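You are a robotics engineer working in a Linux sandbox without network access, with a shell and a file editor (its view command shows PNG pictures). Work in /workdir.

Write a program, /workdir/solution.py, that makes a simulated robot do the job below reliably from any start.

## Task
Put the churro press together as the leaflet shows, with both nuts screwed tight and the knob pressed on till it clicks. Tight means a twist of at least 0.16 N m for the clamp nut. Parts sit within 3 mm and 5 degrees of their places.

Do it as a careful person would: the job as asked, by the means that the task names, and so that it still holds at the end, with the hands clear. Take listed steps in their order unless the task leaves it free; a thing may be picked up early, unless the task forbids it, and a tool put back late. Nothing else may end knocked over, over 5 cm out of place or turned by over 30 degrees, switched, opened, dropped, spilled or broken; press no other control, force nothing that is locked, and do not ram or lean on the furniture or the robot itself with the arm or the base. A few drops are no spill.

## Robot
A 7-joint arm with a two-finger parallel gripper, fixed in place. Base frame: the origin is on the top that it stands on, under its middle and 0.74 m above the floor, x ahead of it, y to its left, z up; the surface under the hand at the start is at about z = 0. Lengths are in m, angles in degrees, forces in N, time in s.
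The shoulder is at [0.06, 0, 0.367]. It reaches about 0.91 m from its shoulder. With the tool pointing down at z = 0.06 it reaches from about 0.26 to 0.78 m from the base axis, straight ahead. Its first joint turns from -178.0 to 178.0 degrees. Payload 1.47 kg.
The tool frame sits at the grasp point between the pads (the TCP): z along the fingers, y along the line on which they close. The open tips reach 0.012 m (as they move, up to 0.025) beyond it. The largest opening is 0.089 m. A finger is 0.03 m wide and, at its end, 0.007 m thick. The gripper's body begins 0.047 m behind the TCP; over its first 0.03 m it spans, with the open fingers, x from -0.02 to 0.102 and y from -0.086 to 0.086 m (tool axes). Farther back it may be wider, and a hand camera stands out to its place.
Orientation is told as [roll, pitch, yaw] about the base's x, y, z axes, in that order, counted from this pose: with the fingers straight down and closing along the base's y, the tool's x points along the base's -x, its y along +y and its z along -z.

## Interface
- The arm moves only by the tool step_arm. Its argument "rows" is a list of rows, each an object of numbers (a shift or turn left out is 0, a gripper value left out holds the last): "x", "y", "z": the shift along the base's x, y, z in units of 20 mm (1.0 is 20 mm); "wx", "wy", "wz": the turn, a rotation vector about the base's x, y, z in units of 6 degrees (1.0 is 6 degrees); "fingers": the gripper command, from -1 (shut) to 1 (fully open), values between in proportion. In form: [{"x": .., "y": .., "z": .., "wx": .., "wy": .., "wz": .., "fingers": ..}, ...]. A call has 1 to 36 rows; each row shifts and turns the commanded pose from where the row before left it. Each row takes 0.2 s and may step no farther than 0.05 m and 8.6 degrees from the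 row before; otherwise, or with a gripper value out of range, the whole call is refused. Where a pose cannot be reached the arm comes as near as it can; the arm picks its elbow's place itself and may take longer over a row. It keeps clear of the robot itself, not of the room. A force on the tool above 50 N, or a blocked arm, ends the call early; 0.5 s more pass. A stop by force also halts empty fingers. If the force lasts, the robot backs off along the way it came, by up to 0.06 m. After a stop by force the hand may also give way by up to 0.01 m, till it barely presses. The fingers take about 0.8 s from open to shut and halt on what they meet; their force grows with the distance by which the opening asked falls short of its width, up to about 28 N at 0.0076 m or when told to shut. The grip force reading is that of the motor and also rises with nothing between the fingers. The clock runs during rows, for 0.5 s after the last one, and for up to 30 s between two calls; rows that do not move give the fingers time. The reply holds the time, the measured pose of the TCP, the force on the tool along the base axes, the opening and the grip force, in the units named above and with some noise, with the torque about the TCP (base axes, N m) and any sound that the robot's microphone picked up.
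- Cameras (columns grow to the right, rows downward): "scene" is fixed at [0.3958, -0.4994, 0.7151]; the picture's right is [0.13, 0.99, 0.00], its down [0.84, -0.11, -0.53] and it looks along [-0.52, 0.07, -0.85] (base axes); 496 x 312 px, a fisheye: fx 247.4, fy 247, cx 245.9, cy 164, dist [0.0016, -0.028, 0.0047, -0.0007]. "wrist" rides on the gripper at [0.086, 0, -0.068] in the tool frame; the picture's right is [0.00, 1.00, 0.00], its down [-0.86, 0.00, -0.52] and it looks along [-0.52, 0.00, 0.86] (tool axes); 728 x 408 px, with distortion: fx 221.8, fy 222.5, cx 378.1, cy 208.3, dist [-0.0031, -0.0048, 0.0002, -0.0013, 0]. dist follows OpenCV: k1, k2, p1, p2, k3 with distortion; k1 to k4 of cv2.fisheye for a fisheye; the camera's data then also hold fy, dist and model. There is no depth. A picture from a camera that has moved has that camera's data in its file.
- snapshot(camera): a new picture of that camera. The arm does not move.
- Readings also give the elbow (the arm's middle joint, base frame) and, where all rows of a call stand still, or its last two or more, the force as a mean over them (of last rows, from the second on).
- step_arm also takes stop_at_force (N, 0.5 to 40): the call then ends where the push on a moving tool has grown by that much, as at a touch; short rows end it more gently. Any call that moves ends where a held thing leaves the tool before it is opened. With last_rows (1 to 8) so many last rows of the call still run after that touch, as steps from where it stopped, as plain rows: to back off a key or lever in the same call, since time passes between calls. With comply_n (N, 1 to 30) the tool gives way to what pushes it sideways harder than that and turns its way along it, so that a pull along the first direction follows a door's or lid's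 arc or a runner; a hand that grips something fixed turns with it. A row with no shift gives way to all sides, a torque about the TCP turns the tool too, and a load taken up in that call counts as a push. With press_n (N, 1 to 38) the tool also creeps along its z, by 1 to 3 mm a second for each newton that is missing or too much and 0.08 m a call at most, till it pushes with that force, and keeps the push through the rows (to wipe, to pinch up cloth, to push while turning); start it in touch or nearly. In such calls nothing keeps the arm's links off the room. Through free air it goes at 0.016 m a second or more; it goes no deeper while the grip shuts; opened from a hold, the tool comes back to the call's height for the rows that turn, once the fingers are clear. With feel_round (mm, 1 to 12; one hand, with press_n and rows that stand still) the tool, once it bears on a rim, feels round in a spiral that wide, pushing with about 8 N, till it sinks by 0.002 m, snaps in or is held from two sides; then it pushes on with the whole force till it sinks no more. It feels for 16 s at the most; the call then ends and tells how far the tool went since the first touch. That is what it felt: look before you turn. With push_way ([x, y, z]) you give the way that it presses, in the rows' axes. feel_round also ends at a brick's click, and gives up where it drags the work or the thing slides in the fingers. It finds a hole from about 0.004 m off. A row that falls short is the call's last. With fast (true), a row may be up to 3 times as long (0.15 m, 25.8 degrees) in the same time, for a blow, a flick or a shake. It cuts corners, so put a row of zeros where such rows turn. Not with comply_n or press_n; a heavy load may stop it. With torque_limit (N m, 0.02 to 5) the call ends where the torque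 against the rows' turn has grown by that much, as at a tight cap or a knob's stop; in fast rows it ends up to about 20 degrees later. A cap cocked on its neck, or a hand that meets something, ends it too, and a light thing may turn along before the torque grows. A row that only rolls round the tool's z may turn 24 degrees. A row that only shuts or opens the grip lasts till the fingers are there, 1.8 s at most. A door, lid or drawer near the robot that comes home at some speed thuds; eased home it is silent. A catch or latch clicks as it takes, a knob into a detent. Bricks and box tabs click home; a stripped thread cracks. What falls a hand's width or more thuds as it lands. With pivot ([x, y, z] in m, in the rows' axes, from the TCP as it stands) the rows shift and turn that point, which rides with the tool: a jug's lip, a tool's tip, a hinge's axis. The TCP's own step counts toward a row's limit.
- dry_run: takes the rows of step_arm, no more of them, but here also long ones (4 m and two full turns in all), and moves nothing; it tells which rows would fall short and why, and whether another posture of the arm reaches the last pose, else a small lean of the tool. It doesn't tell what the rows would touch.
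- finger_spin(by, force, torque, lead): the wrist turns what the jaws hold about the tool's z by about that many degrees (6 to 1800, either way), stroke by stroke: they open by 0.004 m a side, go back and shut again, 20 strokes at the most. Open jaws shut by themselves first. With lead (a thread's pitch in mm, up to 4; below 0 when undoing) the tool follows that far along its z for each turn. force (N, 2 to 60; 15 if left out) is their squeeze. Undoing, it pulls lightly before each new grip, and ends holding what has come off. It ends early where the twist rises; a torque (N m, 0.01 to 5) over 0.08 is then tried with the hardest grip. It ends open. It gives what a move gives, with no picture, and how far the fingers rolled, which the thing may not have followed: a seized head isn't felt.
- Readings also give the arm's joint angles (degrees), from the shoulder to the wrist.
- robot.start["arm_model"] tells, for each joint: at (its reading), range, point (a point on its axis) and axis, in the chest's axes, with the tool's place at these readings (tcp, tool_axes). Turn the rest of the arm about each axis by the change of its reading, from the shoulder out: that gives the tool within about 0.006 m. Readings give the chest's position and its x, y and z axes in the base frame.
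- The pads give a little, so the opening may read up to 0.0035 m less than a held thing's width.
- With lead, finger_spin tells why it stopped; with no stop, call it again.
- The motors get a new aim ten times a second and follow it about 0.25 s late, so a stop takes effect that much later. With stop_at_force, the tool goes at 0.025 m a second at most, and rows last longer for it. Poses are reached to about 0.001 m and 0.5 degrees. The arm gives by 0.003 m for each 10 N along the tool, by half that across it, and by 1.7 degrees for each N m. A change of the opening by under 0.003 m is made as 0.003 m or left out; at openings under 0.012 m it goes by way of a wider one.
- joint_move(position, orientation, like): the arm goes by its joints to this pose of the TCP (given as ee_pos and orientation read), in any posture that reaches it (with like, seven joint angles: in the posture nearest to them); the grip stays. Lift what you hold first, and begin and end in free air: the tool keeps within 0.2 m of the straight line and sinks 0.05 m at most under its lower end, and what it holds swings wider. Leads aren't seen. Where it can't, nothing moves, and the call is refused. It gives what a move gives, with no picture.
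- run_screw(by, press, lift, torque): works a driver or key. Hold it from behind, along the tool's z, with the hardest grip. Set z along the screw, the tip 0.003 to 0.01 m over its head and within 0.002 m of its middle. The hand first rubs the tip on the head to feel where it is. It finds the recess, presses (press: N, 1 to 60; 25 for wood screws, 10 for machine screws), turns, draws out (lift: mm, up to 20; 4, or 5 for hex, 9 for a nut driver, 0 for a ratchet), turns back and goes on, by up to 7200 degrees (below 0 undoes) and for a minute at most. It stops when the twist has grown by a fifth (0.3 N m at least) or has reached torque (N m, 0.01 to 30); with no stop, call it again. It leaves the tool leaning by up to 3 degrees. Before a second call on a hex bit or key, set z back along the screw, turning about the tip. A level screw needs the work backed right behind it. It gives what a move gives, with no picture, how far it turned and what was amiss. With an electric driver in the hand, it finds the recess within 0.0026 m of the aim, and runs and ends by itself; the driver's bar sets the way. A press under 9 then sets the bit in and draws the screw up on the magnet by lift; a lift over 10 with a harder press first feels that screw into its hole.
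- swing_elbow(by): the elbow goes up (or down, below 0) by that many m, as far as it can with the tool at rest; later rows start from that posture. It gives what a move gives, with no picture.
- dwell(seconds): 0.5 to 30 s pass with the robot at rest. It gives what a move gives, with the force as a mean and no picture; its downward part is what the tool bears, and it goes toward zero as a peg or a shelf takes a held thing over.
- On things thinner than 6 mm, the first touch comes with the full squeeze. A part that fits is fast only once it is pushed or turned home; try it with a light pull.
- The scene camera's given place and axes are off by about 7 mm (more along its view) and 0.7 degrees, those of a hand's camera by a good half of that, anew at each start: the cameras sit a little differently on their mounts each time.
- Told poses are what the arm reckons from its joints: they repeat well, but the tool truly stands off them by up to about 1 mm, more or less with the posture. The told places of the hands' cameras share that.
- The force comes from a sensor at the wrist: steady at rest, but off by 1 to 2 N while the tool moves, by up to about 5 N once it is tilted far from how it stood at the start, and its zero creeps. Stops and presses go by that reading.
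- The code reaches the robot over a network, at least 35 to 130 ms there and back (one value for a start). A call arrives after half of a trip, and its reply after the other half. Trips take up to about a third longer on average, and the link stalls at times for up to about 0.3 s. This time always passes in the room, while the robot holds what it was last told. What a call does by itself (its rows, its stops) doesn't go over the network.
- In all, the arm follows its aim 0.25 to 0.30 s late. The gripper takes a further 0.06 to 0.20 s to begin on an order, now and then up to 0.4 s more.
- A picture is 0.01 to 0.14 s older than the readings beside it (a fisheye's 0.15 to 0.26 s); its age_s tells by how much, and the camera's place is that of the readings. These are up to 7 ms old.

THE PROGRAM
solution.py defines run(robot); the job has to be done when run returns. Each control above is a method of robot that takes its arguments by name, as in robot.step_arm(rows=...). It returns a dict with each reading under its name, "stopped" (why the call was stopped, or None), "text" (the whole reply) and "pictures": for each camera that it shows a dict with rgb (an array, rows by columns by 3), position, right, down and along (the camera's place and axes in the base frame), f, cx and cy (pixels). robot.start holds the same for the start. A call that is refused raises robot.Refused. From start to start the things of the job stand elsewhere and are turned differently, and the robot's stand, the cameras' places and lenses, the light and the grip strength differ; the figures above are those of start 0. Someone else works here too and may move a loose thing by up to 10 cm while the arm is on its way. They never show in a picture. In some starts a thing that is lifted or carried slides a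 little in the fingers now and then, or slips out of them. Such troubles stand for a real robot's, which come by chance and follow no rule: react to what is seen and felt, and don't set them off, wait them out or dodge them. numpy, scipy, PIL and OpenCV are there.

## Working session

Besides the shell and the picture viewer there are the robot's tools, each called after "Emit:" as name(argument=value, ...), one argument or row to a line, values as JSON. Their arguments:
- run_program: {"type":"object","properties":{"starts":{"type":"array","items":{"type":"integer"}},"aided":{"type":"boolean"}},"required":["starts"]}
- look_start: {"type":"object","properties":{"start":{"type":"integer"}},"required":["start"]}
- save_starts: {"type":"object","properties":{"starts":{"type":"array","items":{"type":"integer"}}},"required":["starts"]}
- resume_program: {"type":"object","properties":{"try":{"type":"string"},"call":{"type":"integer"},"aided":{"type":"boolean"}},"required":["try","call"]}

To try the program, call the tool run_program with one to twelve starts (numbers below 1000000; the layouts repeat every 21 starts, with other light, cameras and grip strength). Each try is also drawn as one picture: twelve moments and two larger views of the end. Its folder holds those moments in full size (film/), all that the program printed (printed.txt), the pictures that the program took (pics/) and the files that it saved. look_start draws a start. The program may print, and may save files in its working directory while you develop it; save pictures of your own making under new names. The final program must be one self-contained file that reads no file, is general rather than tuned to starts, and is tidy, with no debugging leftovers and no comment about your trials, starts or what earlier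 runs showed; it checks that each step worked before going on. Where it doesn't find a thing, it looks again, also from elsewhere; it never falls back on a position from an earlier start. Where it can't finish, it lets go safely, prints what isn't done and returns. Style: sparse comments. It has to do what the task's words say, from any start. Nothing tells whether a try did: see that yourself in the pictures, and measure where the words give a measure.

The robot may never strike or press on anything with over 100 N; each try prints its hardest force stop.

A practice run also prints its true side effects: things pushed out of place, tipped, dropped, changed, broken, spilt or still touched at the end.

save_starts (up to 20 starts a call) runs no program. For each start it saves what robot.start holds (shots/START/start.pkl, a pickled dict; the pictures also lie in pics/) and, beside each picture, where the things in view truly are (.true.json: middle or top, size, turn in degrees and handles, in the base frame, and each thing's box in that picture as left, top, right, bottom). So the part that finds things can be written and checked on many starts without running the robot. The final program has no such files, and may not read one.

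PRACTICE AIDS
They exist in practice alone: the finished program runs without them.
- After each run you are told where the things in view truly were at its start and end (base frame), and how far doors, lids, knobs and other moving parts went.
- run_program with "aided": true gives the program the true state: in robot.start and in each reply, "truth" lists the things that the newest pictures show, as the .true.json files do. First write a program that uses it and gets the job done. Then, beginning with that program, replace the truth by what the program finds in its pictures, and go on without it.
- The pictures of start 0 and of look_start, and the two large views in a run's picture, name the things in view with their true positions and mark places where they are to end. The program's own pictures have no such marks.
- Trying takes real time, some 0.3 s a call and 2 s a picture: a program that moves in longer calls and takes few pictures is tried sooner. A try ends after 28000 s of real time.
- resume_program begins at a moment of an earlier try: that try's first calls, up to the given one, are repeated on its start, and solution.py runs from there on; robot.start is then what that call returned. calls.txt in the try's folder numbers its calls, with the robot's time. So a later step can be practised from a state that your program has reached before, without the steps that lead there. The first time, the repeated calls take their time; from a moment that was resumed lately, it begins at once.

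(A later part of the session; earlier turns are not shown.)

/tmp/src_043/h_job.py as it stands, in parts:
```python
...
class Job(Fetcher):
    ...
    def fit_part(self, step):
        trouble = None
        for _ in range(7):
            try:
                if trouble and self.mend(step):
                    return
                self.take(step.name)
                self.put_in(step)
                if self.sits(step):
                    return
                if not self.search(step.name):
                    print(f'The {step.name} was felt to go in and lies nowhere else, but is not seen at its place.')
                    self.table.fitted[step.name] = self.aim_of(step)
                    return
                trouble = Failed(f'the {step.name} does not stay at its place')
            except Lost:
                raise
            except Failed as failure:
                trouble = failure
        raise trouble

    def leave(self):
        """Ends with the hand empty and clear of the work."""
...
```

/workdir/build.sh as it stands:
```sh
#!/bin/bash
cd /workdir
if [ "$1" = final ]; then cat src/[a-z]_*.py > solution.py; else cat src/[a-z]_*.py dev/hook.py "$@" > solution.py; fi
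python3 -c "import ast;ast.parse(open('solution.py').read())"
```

View /workdir/runs/043_start225/film.png

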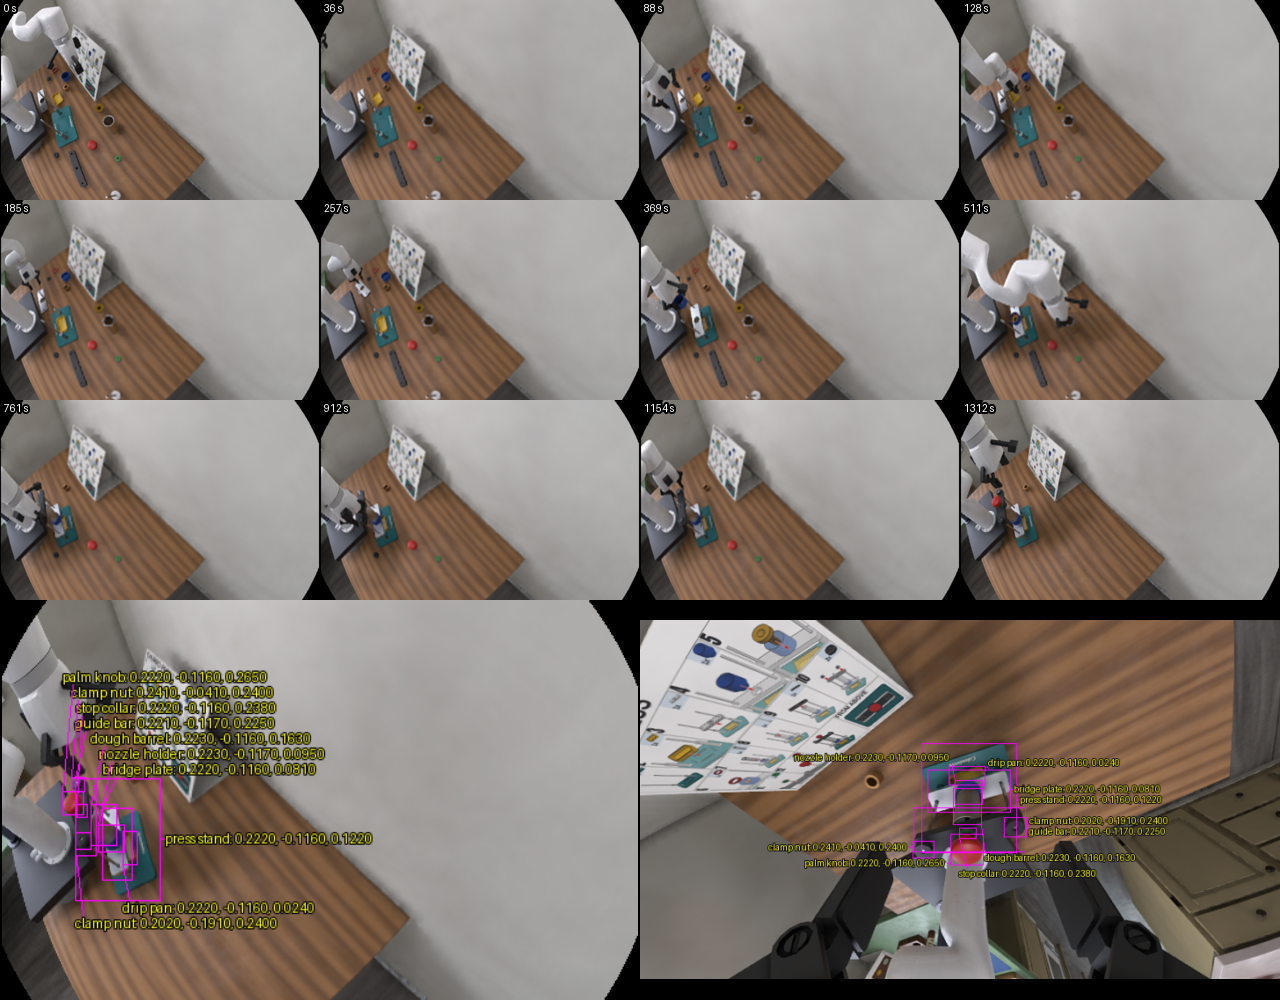

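```bash
cd /workdir && cp solution.py /tmp/final_043.py && python3 - <<'E'
p='src/h_job.py'
s=open(p).read()
old="""            except Failed as failure:
                trouble = failure
        raise trouble
"""
new="""            except Failed as failure:
                trouble = failure
            print(f'Setback with the {step.name}: {trouble}.')
        raise trouble
"""
assert old in s
open(p,'w').write(s.replace(old,new))
E
cat S; cat dev/hook.py | head -120; ./build.sh
```

```text
#!/bin/bash
# S run-glob : troubles per run
for d in /workdir/runs/$1; do echo "== $(basename $d) $(grep -c '> fit_part' $d/log.txt) parts; $(tail -1 $d/printed.txt | cut -c1-150)"
awk '/> fit_part/{p=$3 $4} /left the tool/{print "  LOST",p,$1,$0~/thud/?"thud":"", substr($0,index($0,"["),28)} /< check_held True/{s=s" slid:"p} /< locate None/{s=s" nolocate:"p} /< hover_over None/{s=s" rehover:"p} /< close_on False/{s=s" noclose:"p} /> set_down/{s=s" aside:"p} /> feel_round/{s=s" feel:"p} /> search/{s=s" search:"p} END{print "  "s}' $d/log.txt; done

# ---- dev hooks
import pickle, time, traceback, functools
np.set_printoptions(precision=4, suppress=True, linewidth=200)
STD = ('clock','ee_pos','orientation','ft_force','moment','opening','finger_force','joint angles','elbow','chest position','chest axes',"joints allow a turn about the tool's z of",'mean force')
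LOG = open('log.txt', 'w')
def log(*a):
    print(*a, file=LOG); LOG.flush()
def short(x):
    if isinstance(x, np.ndarray) and x.shape == (4, 4):
        return '<%.1f %.1f %.1f h%.1f t%.1f>' % (*(x[:3, 3] * 1e3), np.degrees(yaw_of(x)), np.degrees(tilt_of(x)))
    if isinstance(x, Step): return x.name
    if isinstance(x, (tuple, list)): return ('(' + ' '.join(short(y) for y in x[:8]) + ')')[:110]
    if isinstance(x, float): return '%.4g' % x
    if isinstance(x, View): return 'v%d' % x.n
    return str(x)[:60]
class Spy:
    n = 0
    def __init__(s, r):
        s.r = r; s.start = r.start; s.Refused = r.Refused; s.calls = 0; s.last = r.start
    def __getattr__(s, name):
        def f(**k):
            try:
                out = getattr(s.r, name)(**k)
            except s.r.Refused as e:
                log('   REFUSED', name, str(e)[:300]); raise
            s.calls += 1
            if name == 'snapshot':
                d = dict(out['pictures'][k['camera']]); d['state'] = {a: b for a, b in s.last.items() if a not in ('pictures', 'arm_model')}; d['truth'] = out.get('truth')
                j = JOB[0]; d['job'] = dict(seat=j.camera.seat, grip=j.grip and tuple(j.grip), error=j.camera.error, cast=j.camera.cast, table=dict(j.table.__dict__), name=j.name, held=j.held, holding=j.arm.holding)
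                pickle.dump(d, open(f'v{Spy.n:03d}.pkl', 'wb')); log(f'   #{s.calls} picture v{Spy.n:03d}'); Spy.n += 1
            elif name == 'dry_run':
                log(f'   #{s.calls} dry', out['text'][:160].replace('\n', ' '))
            else:
                s.last = l = out
                extra = [x.replace('the force on the tool changed by as much as was asked; the commanded pose now', 'FORCE').replace('stopped in row', 'stop')[:400] for x in l['text'].split('\n') if x.split(':')[0] not in STD]
                opts = {a: (len(b) if a == 'rows' else b) for a, b in k.items() if a not in ('position', 'orientation', 'like')}
                log(f'   #{s.calls}', name[:5], *opts.values(), 't', l['clock'], l['ee_pos'], l['orientation'], 'F', l['ft_force'], 'M', l['moment'], 'op', l['opening'], l['finger_force'], 'J', [round(j) for j in l['joint angles']], extra or '')
            return out
        return f
JOB = []
def spy_on(cls, names, after=None):
    for n in names.split():
        if not hasattr(cls, n): continue
        def w(old, n):
            @functools.wraps(old)
            def f(self, *a, **k):
                log('>', n, *map(short, a))
                try: r = old(self, *a, **k)
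                except Exception as e:
                    log('!', n, type(e).__name__, e)
                    if not isinstance(e, Failed): log('BUG', traceback.format_exc()); print('BUG', repr(e))
                    raise
                log('<', n, short(r), *([short(after(self))] if after else [])); return r
            return f
        setattr(cls, n, w(getattr(cls, n), n))
spy_on(Job, 'survey search hover_over set_down take turn_for put_in screw_down press_on verify fit_part mend regrip is_down drag follow_stand put_away leave feel_round spot_for_held centre_holder ease')
spy_on(Job, 'close_on check_held', lambda j: j.held)
spy_on(Job, 'lower', lambda j: j.arm.pose @ j.held)
spy_on(Job, 'get_bearings', lambda j: (j.stand, j.camera.error))
spy_on(Table, 'locate')
_vi = View.__init__
def _v(self, *a): _vi(self, *a); self.n = Spy.n - 1
View.__init__ = _v
_fit = fit
def fit(views, edges, pose, *a, **k):
    r = _fit(views, edges, pose, *a, **k)
    if len(views) == 1: log('  fit', short(r[0]), 'inhand', short(inverse(views[0].hand) @ r[0]), '%.2f' % r[1])
    return r
_way = way
def way(start, end, opening, obstacles, load=None, lowest=0.0):
    r = _way(start, end, opening, obstacles, load, lowest)
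    m = r and min([crossing_room(p, opening, obstacles, load) for p in r[1]] + [1])
    if r is None or m < 0.02: log('  WAY', m and round(m, 4), short(start), short(end))
    return r
_ji = Job.__init__
def _j(self, r): _ji(self, r); JOB.append(self)
Job.__init__ = _j
_run = run
def run(robot):
    try: _run(Spy(robot))
    except Exception:
        log(traceback.format_exc()); print(traceback.format_exc().split('\n')[-2])
```

Emit:
run_program(
  starts=[235,236,237,238,239,240,241,242,243,244,245,246],
  aided=true,
)

```text
start 235: the program ran to its end; ended at 1223 s after 545 calls; force stops 0; side effects: none; picture: runs/044_start235/film.png
truly, at the start (base frame, m): press stand middle [0.506, 0.167, 0.122], turned -58.0 degrees; drip pan middle [0.31, 0.082, 0.009], turned -21.0 degrees; bridge plate middle [0.356, -0.056, 0.006], turned 22.0 degrees; nozzle holder middle [0.195, 0.254, 0.022], turned 18.0 degrees; star nozzle middle [0.318, 0.254, 0.023], turned -13.0 degrees; dough barrel middle [0.713, 0.256, 0.055], turned -20.0 degrees; dough plunger middle [0.769, 0.352, 0.076], turned -93.0 degrees; guide bar middle [0.77, 0.092, 0.007], turned -163.0 degrees; stop collar middle [0.587, -0.013, 0.006], turned 114.0 degrees; clamp nut middle [0.193, 0.103, 0.008], turned -124.0 degrees; clamp nut middle [0.704, 0.331, 0.008], turned -114.0 degrees; palm knob middle [0.67, -0.16, 0.017], turned -145.0 degrees
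truly, at the end (base frame, m): press stand middle [0.506, 0.167, 0.122], turned -58.0 degrees; drip pan middle [0.507, 0.166, 0.024], turned -58.0 degrees; bridge plate middle [0.507, 0.167, 0.081], turned -58.0 degrees; nozzle holder middle [0.508, 0.167, 0.095], turned -35.0 degrees; dough barrel middle [0.508, 0.168, 0.163], turned -32.0 degrees; dough plunger middle [0.507, 0.167, 0.184], turned -96.0 degrees; guide bar middle [0.507, 0.167, 0.225], turned 122.0 degrees; stop collar middle [0.507, 0.167, 0.238], turned 135.0 degrees; clamp nut middle [0.465, 0.233, 0.24], turned -152.0 degrees; clamp nut middle [0.548, 0.101, 0.24], turned 61.0 degrees; palm knob middle [0.507, 0.167, 0.265], turned -108.0 degrees
The churro press is put together.

start 236: the program ran to its end; ended at 1307 s after 610 calls; force stops 0; side effects: none; picture: runs/044_start236/film.png
truly, at the start (base frame, m): press stand middle [0.305, -0.16, 0.122], turned -90.0 degrees; drip pan middle [0.287, 0.026, 0.009], turned 108.0 degrees; bridge plate middle [0.182, 0.129, 0.006], turned -104.0 degrees; nozzle holder middle [0.397, 0.125, 0.022], turned 163.0 degrees; star nozzle middle [0.45, -0.258, 0.019], turned -144.0 degrees; seal ring middle [0.409, 0.24, 0.004], turned 159.0 degrees; dough barrel middle [0.219, -0.339, 0.055], turned 172.0 degrees; dough plunger middle [0.52, -0.371, 0.076], turned 138.0 degrees; guide bar middle [0.199, -0.519, 0.007], turned 137.0 degrees; stop collar middle [0.326, -0.506, 0.006], turned -151.0 degrees; clamp nut middle [0.341, 0.223, 0.008], turned -86.0 degrees; clamp nut middle [0.416, -0.118, 0.008], turned -149.0 degrees; palm knob middle [0.415, -0.034, 0.017], turned -75.0 degrees
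truly, at the end (base frame, m): press stand middle [0.305, -0.16, 0.122], turned -90.0 degrees; drip pan middle [0.305, -0.159, 0.024], turned 90.0 degrees; bridge plate middle [0.305, -0.159, 0.081], turned 90.0 degrees; nozzle holder middle [0.305, -0.159, 0.095], turned 93.0 degrees; dough barrel middle [0.306, -0.158, 0.163], turned -159.0 degrees; guide bar middle [0.305, -0.159, 0.225], turned 90.0 degrees; stop collar middle [0.306, -0.159, 0.238], turned -122.0 degrees; clamp nut middle [0.305, -0.238, 0.24], turned -95.0 degrees; clamp nut middle [0.305, -0.082, 0.24], turned -105.0 degrees; palm knob middle [0.306, -0.159, 0.265], turned -105.0 degrees
Setback with the plate: the part slipped out of the fingers.
Setback with the barrel: the part slipped out of the fingers.
The churro press is put together.

start 237: the program ran to its end; ended at 1521 s after 727 calls; force stops 0; side effects: none; picture: runs/044_start237/film.png
truly, at the start (base frame, m): press stand middle [0.302, 0.232, 0.122], turned -92.0 degrees; drip pan middle [0.417, 0.536, 0.009], turned 145.0 degrees; bridge plate middle [0.113, 0.475, 0.006], turned -61.0 degrees; nozzle holder middle [0.245, 0.458, 0.022], turned -51.0 degrees; star nozzle middle [0.301, 0.605, 0.019], turned 2.0 degrees; seal ring middle [0.293, 0.698, 0.004], turned -33.0 degrees; dough barrel middle [0.181, -0.19, 0.055], turned 46.0 degrees; dough plunger middle [0.4, 0.059, 0.076], turned 58.0 degrees; guide bar middle [0.319, -0.043, 0.007], turned -159.0 degrees; stop collar middle [0.529, 0.176, 0.006], turned -64.0 degrees; clamp nut middle [0.341, 0.416, 0.008], turned -174.0 degrees; clamp nut middle [0.448, -0.074, 0.008], turned 78.0 degrees; palm knob middle [0.434, 0.365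, 0.017], turned -67.0 degrees; churro press leaflet middle [0.589, 0.448, 0.133], turned -90.0 degrees; nozzle rest middle [0.405, 0.44, 0.016], turned 90.0 degrees
truly, at the end (base frame, m): press stand middle [0.302, 0.232, 0.122], turned -92.0 degrees; drip pan middle [0.301, 0.233, 0.024], turned 88.0 degrees; bridge plate middle [0.302, 0.233, 0.081], turned -92.0 degrees; nozzle holder middle [0.301, 0.233, 0.095], turned -78.0 degrees; dough barrel middle [0.3, 0.232, 0.163], turned 148.0 degrees; dough plunger middle [0.3, 0.233, 0.184], turned 91.0 degrees; guide bar middle [0.301, 0.232, 0.225], turned -92.0 degrees; stop collar middle [0.512, 0.23, 0.008], turned -58.0 degrees; clamp nut middle [0.299, 0.154, 0.24], turned -121.0 degrees; clamp nut middle [0.304, 0.31, 0.24], turned -151.0 degrees; palm knob middle [0.434, 0.365, 0.017], turned -67.0 degrees
Setback with the nozzle: the part slipped out of the fingers.
Setback with the nozzle: the part slipped out of the fingers.
Setback with the collar: the part slipped out of the fingers.
Setback with the collar: there is no room to take the collar.
Setback with the collar: there is no room to take the collar.
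Setback with the collar: there is no room to take the collar.
Setback with the collar: there is no room to take the collar.
Setback with the collar: there is no room to take the collar.
Setback with the collar: there is no room to take the collar.
Stopped: there is no room to take the collar. Not fitted: collar, knob.

start 238: the program ran to its end; ended at 1167 s after 508 calls; force stops 0; side effects: none; picture: runs/044_start238/film.png
truly, at the start (base frame, m): press stand middle [0.256, 0.1, 0.122], turned 165.0 degrees; drip pan middle [0.219, 0.405, 0.009], turned 129.0 degrees; bridge plate middle [0.063, 0.292, 0.006], turned -72.0 degrees; nozzle holder middle [0.278, 0.521, 0.022], turned -165.0 degrees; star nozzle middle [0.216, 0.281, 0.019], turned -106.0 degrees; seal ring middle [0.357, 0.372, 0.004], turned -164.0 degrees; dough barrel middle [0.444, -0.206, 0.055], turned -102.0 degrees; dough plunger middle [0.354, -0.149, 0.076], turned -14.0 degrees; guide bar middle [0.064, -0.323, 0.007], turned -159.0 degrees; stop collar middle [0.344, -0.062, 0.006], turned -27.0 degrees; clamp nut middle [0.0, -0.174, 0.008], turned 117.0 degrees; palm knob middle [0.321, -0.269, 0.017], turned 124.0 degrees; churro press leaflet middle [0.543, 0.313, 0.133], turned -89.0 degrees; nozzle rest middle [0.355, 0.29, 0.016], turned 90.0 degrees
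truly, at the end (base frame, m): press stand middle [0.256, 0.1, 0.122], turned 166.0 degrees; drip pan middle [0.256, 0.1, 0.024], turned -15.0 degrees; bridge plate middle [0.256, 0.101, 0.081], turned 165.0 degrees; nozzle holder middle [0.256, 0.1, 0.095], turned 156.0 degrees; dough barrel middle [0.256, 0.099, 0.163], turned -47.0 degrees; guide bar middle [0.256, 0.101, 0.225], turned -14.0 degrees; stop collar middle [0.257, 0.1, 0.238], turned 13.0 degrees; clamp nut middle [0.332, 0.081, 0.24], turned -153.0 degrees; clamp nut middle [0.181, 0.12, 0.24], turned -137.0 degrees; palm knob middle [0.257, 0.1, 0.265], turned -166.0 degrees; churro press leaflet middle [0.543, 0.313, 0.133], turned -89.0 degrees; nozzle rest middle [0.355, 0.29, 0.016], turned 90.0 degrees
The churro press is put together.

start 239: the program ran to its end; ended at 1390 s after 682 calls; force stops 0; side effects: none; picture: runs/044_start239/film.png
truly, at the start (base frame, m): press stand middle [0.284, -0.351, 0.122], turned -85.0 degrees; drip pan middle [0.285, -0.087, 0.009], turned 98.0 degrees; bridge plate middle [0.123, -0.221, 0.006], turned -89.0 degrees; nozzle holder middle [0.406, 0.045, 0.022], turned 144.0 degrees; star nozzle middle [0.411, -0.26, 0.019], turned -69.0 degrees; seal ring middle [0.425, -0.087, 0.004], turned 131.0 degrees; dough barrel middle [0.43, -0.493, 0.055], turned -163.0 degrees; dough plunger middle [0.422, -0.719, 0.076], turned -128.0 degrees; guide bar middle [0.078, -0.524, 0.007], turned 14.0 degrees; stop collar middle [0.239, -0.614, 0.006], turned -107.0 degrees; clamp nut middle [0.184, -0.011, 0.008], turned -91.0 degrees; clamp nut middle [0.24, -0.528, 0.008], turned -41.0 degrees; palm knob middle [0.326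, -0.522, 0.017], turned 167.0 degrees
truly, at the end (base frame, m): press stand middle [0.284, -0.351, 0.122], turned -85.0 degrees; drip pan middle [0.284, -0.35, 0.024], turned 95.0 degrees; bridge plate middle [0.284, -0.351, 0.081], turned -85.0 degrees; nozzle holder middle [0.285, -0.35, 0.095], turned 67.0 degrees; dough barrel middle [0.285, -0.35, 0.163], turned -165.0 degrees; guide bar middle [0.284, -0.351, 0.225], turned 95.0 degrees; stop collar middle [0.285, -0.351, 0.238], turned -92.0 degrees; clamp nut middle [0.277, -0.273, 0.24], turned 177.0 degrees; clamp nut middle [0.29, -0.428, 0.24], turned 42.0 degrees; palm knob middle [0.285, -0.351, 0.265], turned 172.0 degrees
Setback with the barrel: the part slipped out of the fingers.
Setback with the plunger: the part slipped out of the fingers.
The churro press is put together.

start 240: the program ran to its end; ended at 3286 s after 814 calls; force stops 0; side effects: none; picture: runs/044_start240/film.png
truly, at the start (base frame, m): press stand middle [0.51, -0.132, 0.122], turned -48.0 degrees; drip pan middle [0.362, -0.018, 0.009], turned -35.0 degrees; bridge plate middle [0.24, -0.079, 0.006], turned -66.0 degrees; nozzle holder middle [0.191, 0.185, 0.022], turned 144.0 degrees; star nozzle middle [0.594, -0.03, 0.019], turned 74.0 degrees; seal ring middle [0.393, 0.117, 0.004], turned -43.0 degrees; dough barrel middle [0.454, -0.336, 0.055], turned -157.0 degrees; dough plunger middle [0.839, -0.271, 0.076], turned -11.0 degrees; guide bar middle [0.639, -0.461, 0.007], turned -116.0 degrees; stop collar middle [0.633, -0.279, 0.006], turned 22.0 degrees; clamp nut middle [0.415, 0.224, 0.008], turned 118.0 degrees; clamp nut middle [0.762, -0.329, 0.008], turned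 -53.0 degrees; palm knob middle [0.716, -0.092, 0.017], turned -111.0 degrees
truly, at the end (base frame, m): press stand middle [0.51, -0.132, 0.122], turned -48.0 degrees; drip pan middle [0.511, -0.133, 0.024], turned 132.0 degrees; bridge plate middle [0.51, -0.133, 0.081], turned -48.0 degrees; nozzle holder middle [0.51, -0.131, 0.095], turned 121.0 degrees; dough barrel middle [0.512, -0.134, 0.163], turned -36.0 degrees; dough plunger middle [0.51, -0.132, 0.184], turned -8.0 degrees; guide bar middle [0.51, -0.133, 0.225], turned -48.0 degrees; stop collar middle [0.633, -0.279, 0.006], turned 22.0 degrees; clamp nut middle [0.415, 0.224, 0.008], turned 118.0 degrees; clamp nut middle [0.562, -0.19, 0.236], turned 79.0 degrees; palm knob middle [0.716, -0.092, 0.017], turned -111.0 degrees
Setback with the barrel: the part slipped out of the fingers.
Setback with the first nut: the part slipped out of the fingers.
Setback with the first nut: the first nut does not screw down.
Setback with the first nut: the first nut does not screw down.
Setback with the first nut: the first nut does not screw down.
Setback with the first nut: the first nut does not screw down.
Setback with the first nut: there is no room to take the first nut.
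Setback with the first nut: there is no room to take the first nut.
Stopped: there is no room to take the first nut. Not fitted: first nut, second nut, collar, knob.

start 241: the program ran to its end; ended at 1192 s after 496 calls; force stops 0; side effects: none; picture: runs/044_start241/film.png
truly, at the start (base frame, m): press stand middle [0.291, -0.044, 0.122], turned -84.0 degrees; drip pan middle [0.396, 0.307, 0.009], turned -168.0 degrees; bridge plate middle [0.176, 0.216, 0.006], turned -77.0 degrees; nozzle holder middle [0.462, 0.411, 0.022], turned -164.0 degrees; star nozzle middle [0.43, 0.014, 0.019], turned -77.0 degrees; seal ring middle [0.341, 0.203, 0.004], turned 173.0 degrees; dough barrel middle [0.442, -0.122, 0.055], turned -171.0 degrees; dough plunger middle [0.212, -0.212, 0.076], turned 113.0 degrees; guide bar middle [0.236, -0.447, 0.007], turned -105.0 degrees; stop collar middle [0.503, -0.152, 0.006], turned -94.0 degrees; clamp nut middle [0.264, 0.205, 0.008], turned -18.0 degrees; clamp nut middle [0.278, -0.217, 0.008], turned 119.0 degrees; palm knob middle [0.357, -0.251, 0.017], turned -136.0 degrees; churro press leaflet middle [0.598, 0.148, 0.133], turned -90.0 degrees; nozzle rest middle [0.405, 0.14, 0.016], turned 90.0 degrees
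truly, at the end (base frame, m): press stand middle [0.291, -0.044, 0.122], turned -84.0 degrees; drip pan middle [0.291, -0.044, 0.024], turned 96.0 degrees; bridge plate middle [0.291, -0.043, 0.081], turned -84.0 degrees; nozzle holder middle [0.291, -0.044, 0.095], turned 76.0 degrees; dough barrel middle [0.291, -0.044, 0.163], turned -170.0 degrees; guide bar middle [0.29, -0.044, 0.225], turned -84.0 degrees; stop collar middle [0.291, -0.044, 0.238], turned -86.0 degrees; clamp nut middle [0.299, -0.121, 0.24], turned -26.0 degrees; clamp nut middle [0.283, 0.034, 0.24], turned 150.0 degrees; palm knob middle [0.291, -0.044, 0.265], turned -105.0 degrees; churro press leaflet middle [0.598, 0.148, 0.133], turned -90.0 degrees
The churro press is put together.

start 242: the program ran to its end; ended at 563 s after 350 calls; force stops 0; side effects: none; picture: runs/044_start242/film.png
truly, at the start (base frame, m): press stand middle [0.289, 0.213, 0.122], turned -81.0 degrees; drip pan middle [0.432, 0.234, 0.009], turned -2.0 degrees; bridge plate middle [0.098, 0.463, 0.006], turned -113.0 degrees; nozzle holder middle [0.306, 0.69, 0.022], turned 26.0 degrees; star nozzle middle [0.323, 0.436, 0.019], turned 97.0 degrees; seal ring middle [0.33, 0.519, 0.004], turned -126.0 degrees; dough barrel middle [0.504, 0.039, 0.055], turned 69.0 degrees; dough plunger middle [0.462, 0.145, 0.076], turned -100.0 degrees; guide bar middle [0.253, -0.129, 0.007], turned 97.0 degrees; stop collar middle [0.458, -0.034, 0.006], turned 13.0 degrees; clamp nut middle [0.446, 0.341, 0.008], turned 76.0 degrees; clamp nut middle [0.378, -0.215, 0.008], turned 120.0 degrees; palm knob middle [0.384, 0.048, 0.017], turned 169.0 degrees; churro press leaflet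 middle [0.592, 0.44, 0.133], turned -90.0 degrees; nozzle rest middle [0.405, 0.44, 0.016], turned 90.0 degrees
truly, at the end (base frame, m): press stand middle [0.289, 0.213, 0.122], turned -81.0 degrees; drip pan middle [0.29, 0.214, 0.024], turned -81.0 degrees; bridge plate middle [0.289, 0.214, 0.081], turned -81.0 degrees; nozzle holder middle [0.288, 0.213, 0.095], turned 5.0 degrees; star nozzle middle [0.289, 0.214, 0.082], turned 89.0 degrees; seal ring middle [0.288, 0.213, 0.104], turned -143.0 degrees; dough barrel middle [0.667, -0.075, 0.025], turned -8.0 degrees; dough plunger middle [0.462, 0.145, 0.076], turned -100.0 degrees; guide bar middle [0.253, -0.129, 0.007], turned 97.0 degrees; stop collar middle [0.446, -0.038, 0.006], turned -9.0 degrees; clamp nut middle [0.446, 0.341, 0.008], turned 76.0 degrees; clamp nut middle [0.378, -0.215, 0.008], turned 120.0 degrees; palm knob middle [0.384, 0.048, 0.017], turned 169.0 degrees
Setback with the barrel: the part slipped out of the fingers.
Setback with the barrel: there is no room to take the barrel.
Setback with the barrel: there is no room to take the barrel.
Setback with the barrel: there is no room to take the barrel.
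Setback with the barrel: there is no room to take the barrel.
Setback with the barrel: there is no room to take the barrel.
Setback with the barrel: there is no room to take the barrel.
Stopped: there is no room to take the barrel. Not fitted: barrel, plunger, bar, first nut, second nut, collar, knob.

start 243: the program ran to its end; ended at 1191 s after 519 calls; force stops 0; side effects: none; picture: runs/044_start243/film.png
truly, at the start (base frame, m): press stand middle [0.445, 0.091, 0.122], turned -141.0 degrees; drip pan middle [0.662, 0.397, 0.009], turned -11.0 degrees; bridge plate middle [0.498, 0.406, 0.006], turned -135.0 degrees; nozzle holder middle [0.779, 0.306, 0.022], turned -153.0 degrees; star nozzle middle [0.553, 0.243, 0.019], turned 87.0 degrees; seal ring middle [0.738, 0.229, 0.004], turned -55.0 degrees; dough barrel middle [0.386, -0.108, 0.055], turned 1.0 degrees; dough plunger middle [0.237, 0.163, 0.076], turned -179.0 degrees; guide bar middle [0.155, -0.144, 0.007], turned 36.0 degrees; stop collar middle [0.2, -0.233, 0.006], turned 150.0 degrees; clamp nut middle [0.57, 0.051, 0.008], turned -150.0 degrees; clamp nut middle [0.312, -0.058, 0.008], turned 57.0 degrees; palm knob middle [0.491, -0.088, 0.017], turned -41.0 degrees
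truly, at the end (base frame, m): press stand middle [0.445, 0.091, 0.122], turned -141.0 degrees; drip pan middle [0.445, 0.091, 0.024], turned 39.0 degrees; bridge plate middle [0.445, 0.091, 0.081], turned -141.0 degrees; nozzle holder middle [0.444, 0.091, 0.095], turned -169.0 degrees; dough barrel middle [0.444, 0.091, 0.163], turned 32.0 degrees; guide bar middle [0.445, 0.091, 0.225], turned 39.0 degrees; stop collar middle [0.445, 0.09, 0.238], turned -136.0 degrees; clamp nut middle [0.384, 0.042, 0.24], turned 10.0 degrees; clamp nut middle [0.506, 0.139, 0.24], turned 160.0 degrees; palm knob middle [0.445, 0.09, 0.265], turned -17.0 degrees
Setback with the pan: the part slipped out of the fingers.
The churro press is put together.

start 244: the program ran to its end; ended at 1273 s after 569 calls; force stops 0; side effects: none; picture: runs/044_start244/film.png
truly, at the start (base frame, m): press stand middle [0.47, -0.129, 0.122], turned -33.0 degrees; drip pan middle [0.318, 0.011, 0.009], turned -41.0 degrees; bridge plate middle [0.2, -0.128, 0.006], turned 141.0 degrees; nozzle holder middle [0.295, 0.142, 0.022], turned 126.0 degrees; star nozzle middle [0.586, -0.024, 0.019], turned -123.0 degrees; seal ring middle [0.177, 0.147, 0.004], turned 92.0 degrees; dough barrel middle [0.714, -0.035, 0.055], turned -73.0 degrees; dough plunger middle [0.72, -0.239, 0.076], turned 70.0 degrees; guide bar middle [0.688, -0.371, 0.007], turned 151.0 degrees; stop collar middle [0.516, -0.339, 0.006], turned -9.0 degrees; clamp nut middle [0.46, 0.063, 0.008], turned 91.0 degrees; clamp nut middle [0.63, -0.108, 0.008], turned 135.0 degrees; palm knob middle [0.802, -0.337, 0.017], turned 20.0 degrees; churro press leaflet middle [0.548, 0.222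, 0.133], turned -44.0 degrees; nozzle rest middle [0.4, 0.103, 0.016], turned 135.0 degrees
truly, at the end (base frame, m): press stand middle [0.47, -0.129, 0.122], turned -33.0 degrees; drip pan middle [0.471, -0.13, 0.024], turned -33.0 degrees; bridge plate middle [0.47, -0.13, 0.081], turned 147.0 degrees; nozzle holder middle [0.471, -0.129, 0.095], turned 93.0 degrees; dough barrel middle [0.471, -0.13, 0.163], turned -86.0 degrees; guide bar middle [0.47, -0.13, 0.225], turned 147.0 degrees; stop collar middle [0.471, -0.131, 0.238], turned 10.0 degrees; clamp nut middle [0.535, -0.172, 0.24], turned 154.0 degrees; clamp nut middle [0.404, -0.086, 0.24], turned -152.0 degrees; palm knob middle [0.471, -0.131, 0.265], turned 66.0 degrees
The churro press is put together.

start 245: the program ran to its end; ended at 1247 s after 557 calls; force stops 0; side effects: none; picture: runs/044_start245/film.png
truly, at the start (base frame, m): press stand middle [0.268, -0.135, 0.122], turned -97.0 degrees; drip pan middle [0.335, 0.065, 0.009], turned 96.0 degrees; bridge plate middle [0.199, 0.141, 0.006], turned -90.0 degrees; nozzle holder middle [0.295, 0.172, 0.022], turned -78.0 degrees; star nozzle middle [0.199, 0.288, 0.019], turned -138.0 degrees; seal ring middle [0.333, 0.271, 0.004], turned -47.0 degrees; dough barrel middle [0.189, -0.402, 0.055], turned 49.0 degrees; dough plunger middle [0.278, -0.434, 0.076], turned -180.0 degrees; guide bar middle [0.067, -0.336, 0.007], turned -71.0 degrees; stop collar middle [0.439, -0.144, 0.006], turned -85.0 degrees; clamp nut middle [0.315, 0.368, 0.008], turned -167.0 degrees; clamp nut middle [0.369, -0.297, 0.008], turned -32.0 degrees; palm knob middle [0.436, -0.369, 0.017], turned -125.0 degrees
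truly, at the end (base frame, m): press stand middle [0.267, -0.135, 0.122], turned -97.0 degrees; drip pan middle [0.267, -0.136, 0.024], turned -97.0 degrees; bridge plate middle [0.268, -0.135, 0.081], turned 83.0 degrees; nozzle holder middle [0.267, -0.135, 0.095], turned -156.0 degrees; dough barrel middle [0.266, -0.136, 0.163], turned 88.0 degrees; guide bar middle [0.267, -0.135, 0.225], turned -97.0 degrees; stop collar middle [0.267, -0.136, 0.238], turned -98.0 degrees; clamp nut middle [0.257, -0.212, 0.24], turned 171.0 degrees; clamp nut middle [0.277, -0.058, 0.24], turned 53.0 degrees; palm knob middle [0.267, -0.137, 0.265], turned -113.0 degrees
The churro press is put together.

start 246: the program ran to its end; ended at 1217 s after 513 calls; force stops 0; side effects: none; picture: runs/044_start246/film.png
truly, at the start (base frame, m): press stand middle [0.222, -0.116, 0.122], turned -105.0 degrees; drip pan middle [0.269, 0.072, 0.009], turned -90.0 degrees; bridge plate middle [0.166, 0.156, 0.006], turned -98.0 degrees; nozzle holder middle [0.388, 0.171, 0.022], turned 1.0 degrees; star nozzle middle [0.439, -0.191, 0.019], turned -157.0 degrees; seal ring middle [0.344, 0.334, 0.004], turned -100.0 degrees; dough barrel middle [0.431, -0.322, 0.055], turned -157.0 degrees; dough plunger middle [0.235, -0.571, 0.076], turned 127.0 degrees; guide bar middle [0.162, -0.357, 0.007], turned -105.0 degrees; stop collar middle [0.355, -0.45, 0.006], turned -6.0 degrees; clamp nut middle [0.273, 0.295, 0.008], turned -117.0 degrees; clamp nut middle [0.096, -0.227, 0.008], turned -171.0 degrees; palm knob middle [0.298, -0.322, 0.017], turned 136.0 degrees; churro press leaflet middle [0.542, 0.09, 0.133], turned -90.0 degrees; nozzle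 rest middle [0.355, 0.09, 0.016], turned 90.0 degrees
truly, at the end (base frame, m): press stand middle [0.222, -0.116, 0.122], turned -105.0 degrees; drip pan middle [0.223, -0.116, 0.024], turned -104.0 degrees; bridge plate middle [0.222, -0.116, 0.081], turned -105.0 degrees; nozzle holder middle [0.223, -0.117, 0.095], turned 165.0 degrees; dough barrel middle [0.223, -0.117, 0.163], turned -157.0 degrees; guide bar middle [0.222, -0.117, 0.225], turned -105.0 degrees; stop collar middle [0.222, -0.117, 0.238], turned 15.0 degrees; clamp nut middle [0.241, -0.041, 0.24], turned -170.0 degrees; clamp nut middle [0.202, -0.192, 0.24], turned -43.0 degrees; palm knob middle [0.222, -0.117, 0.265], turned 152.0 degrees
The churro press is put together.
```

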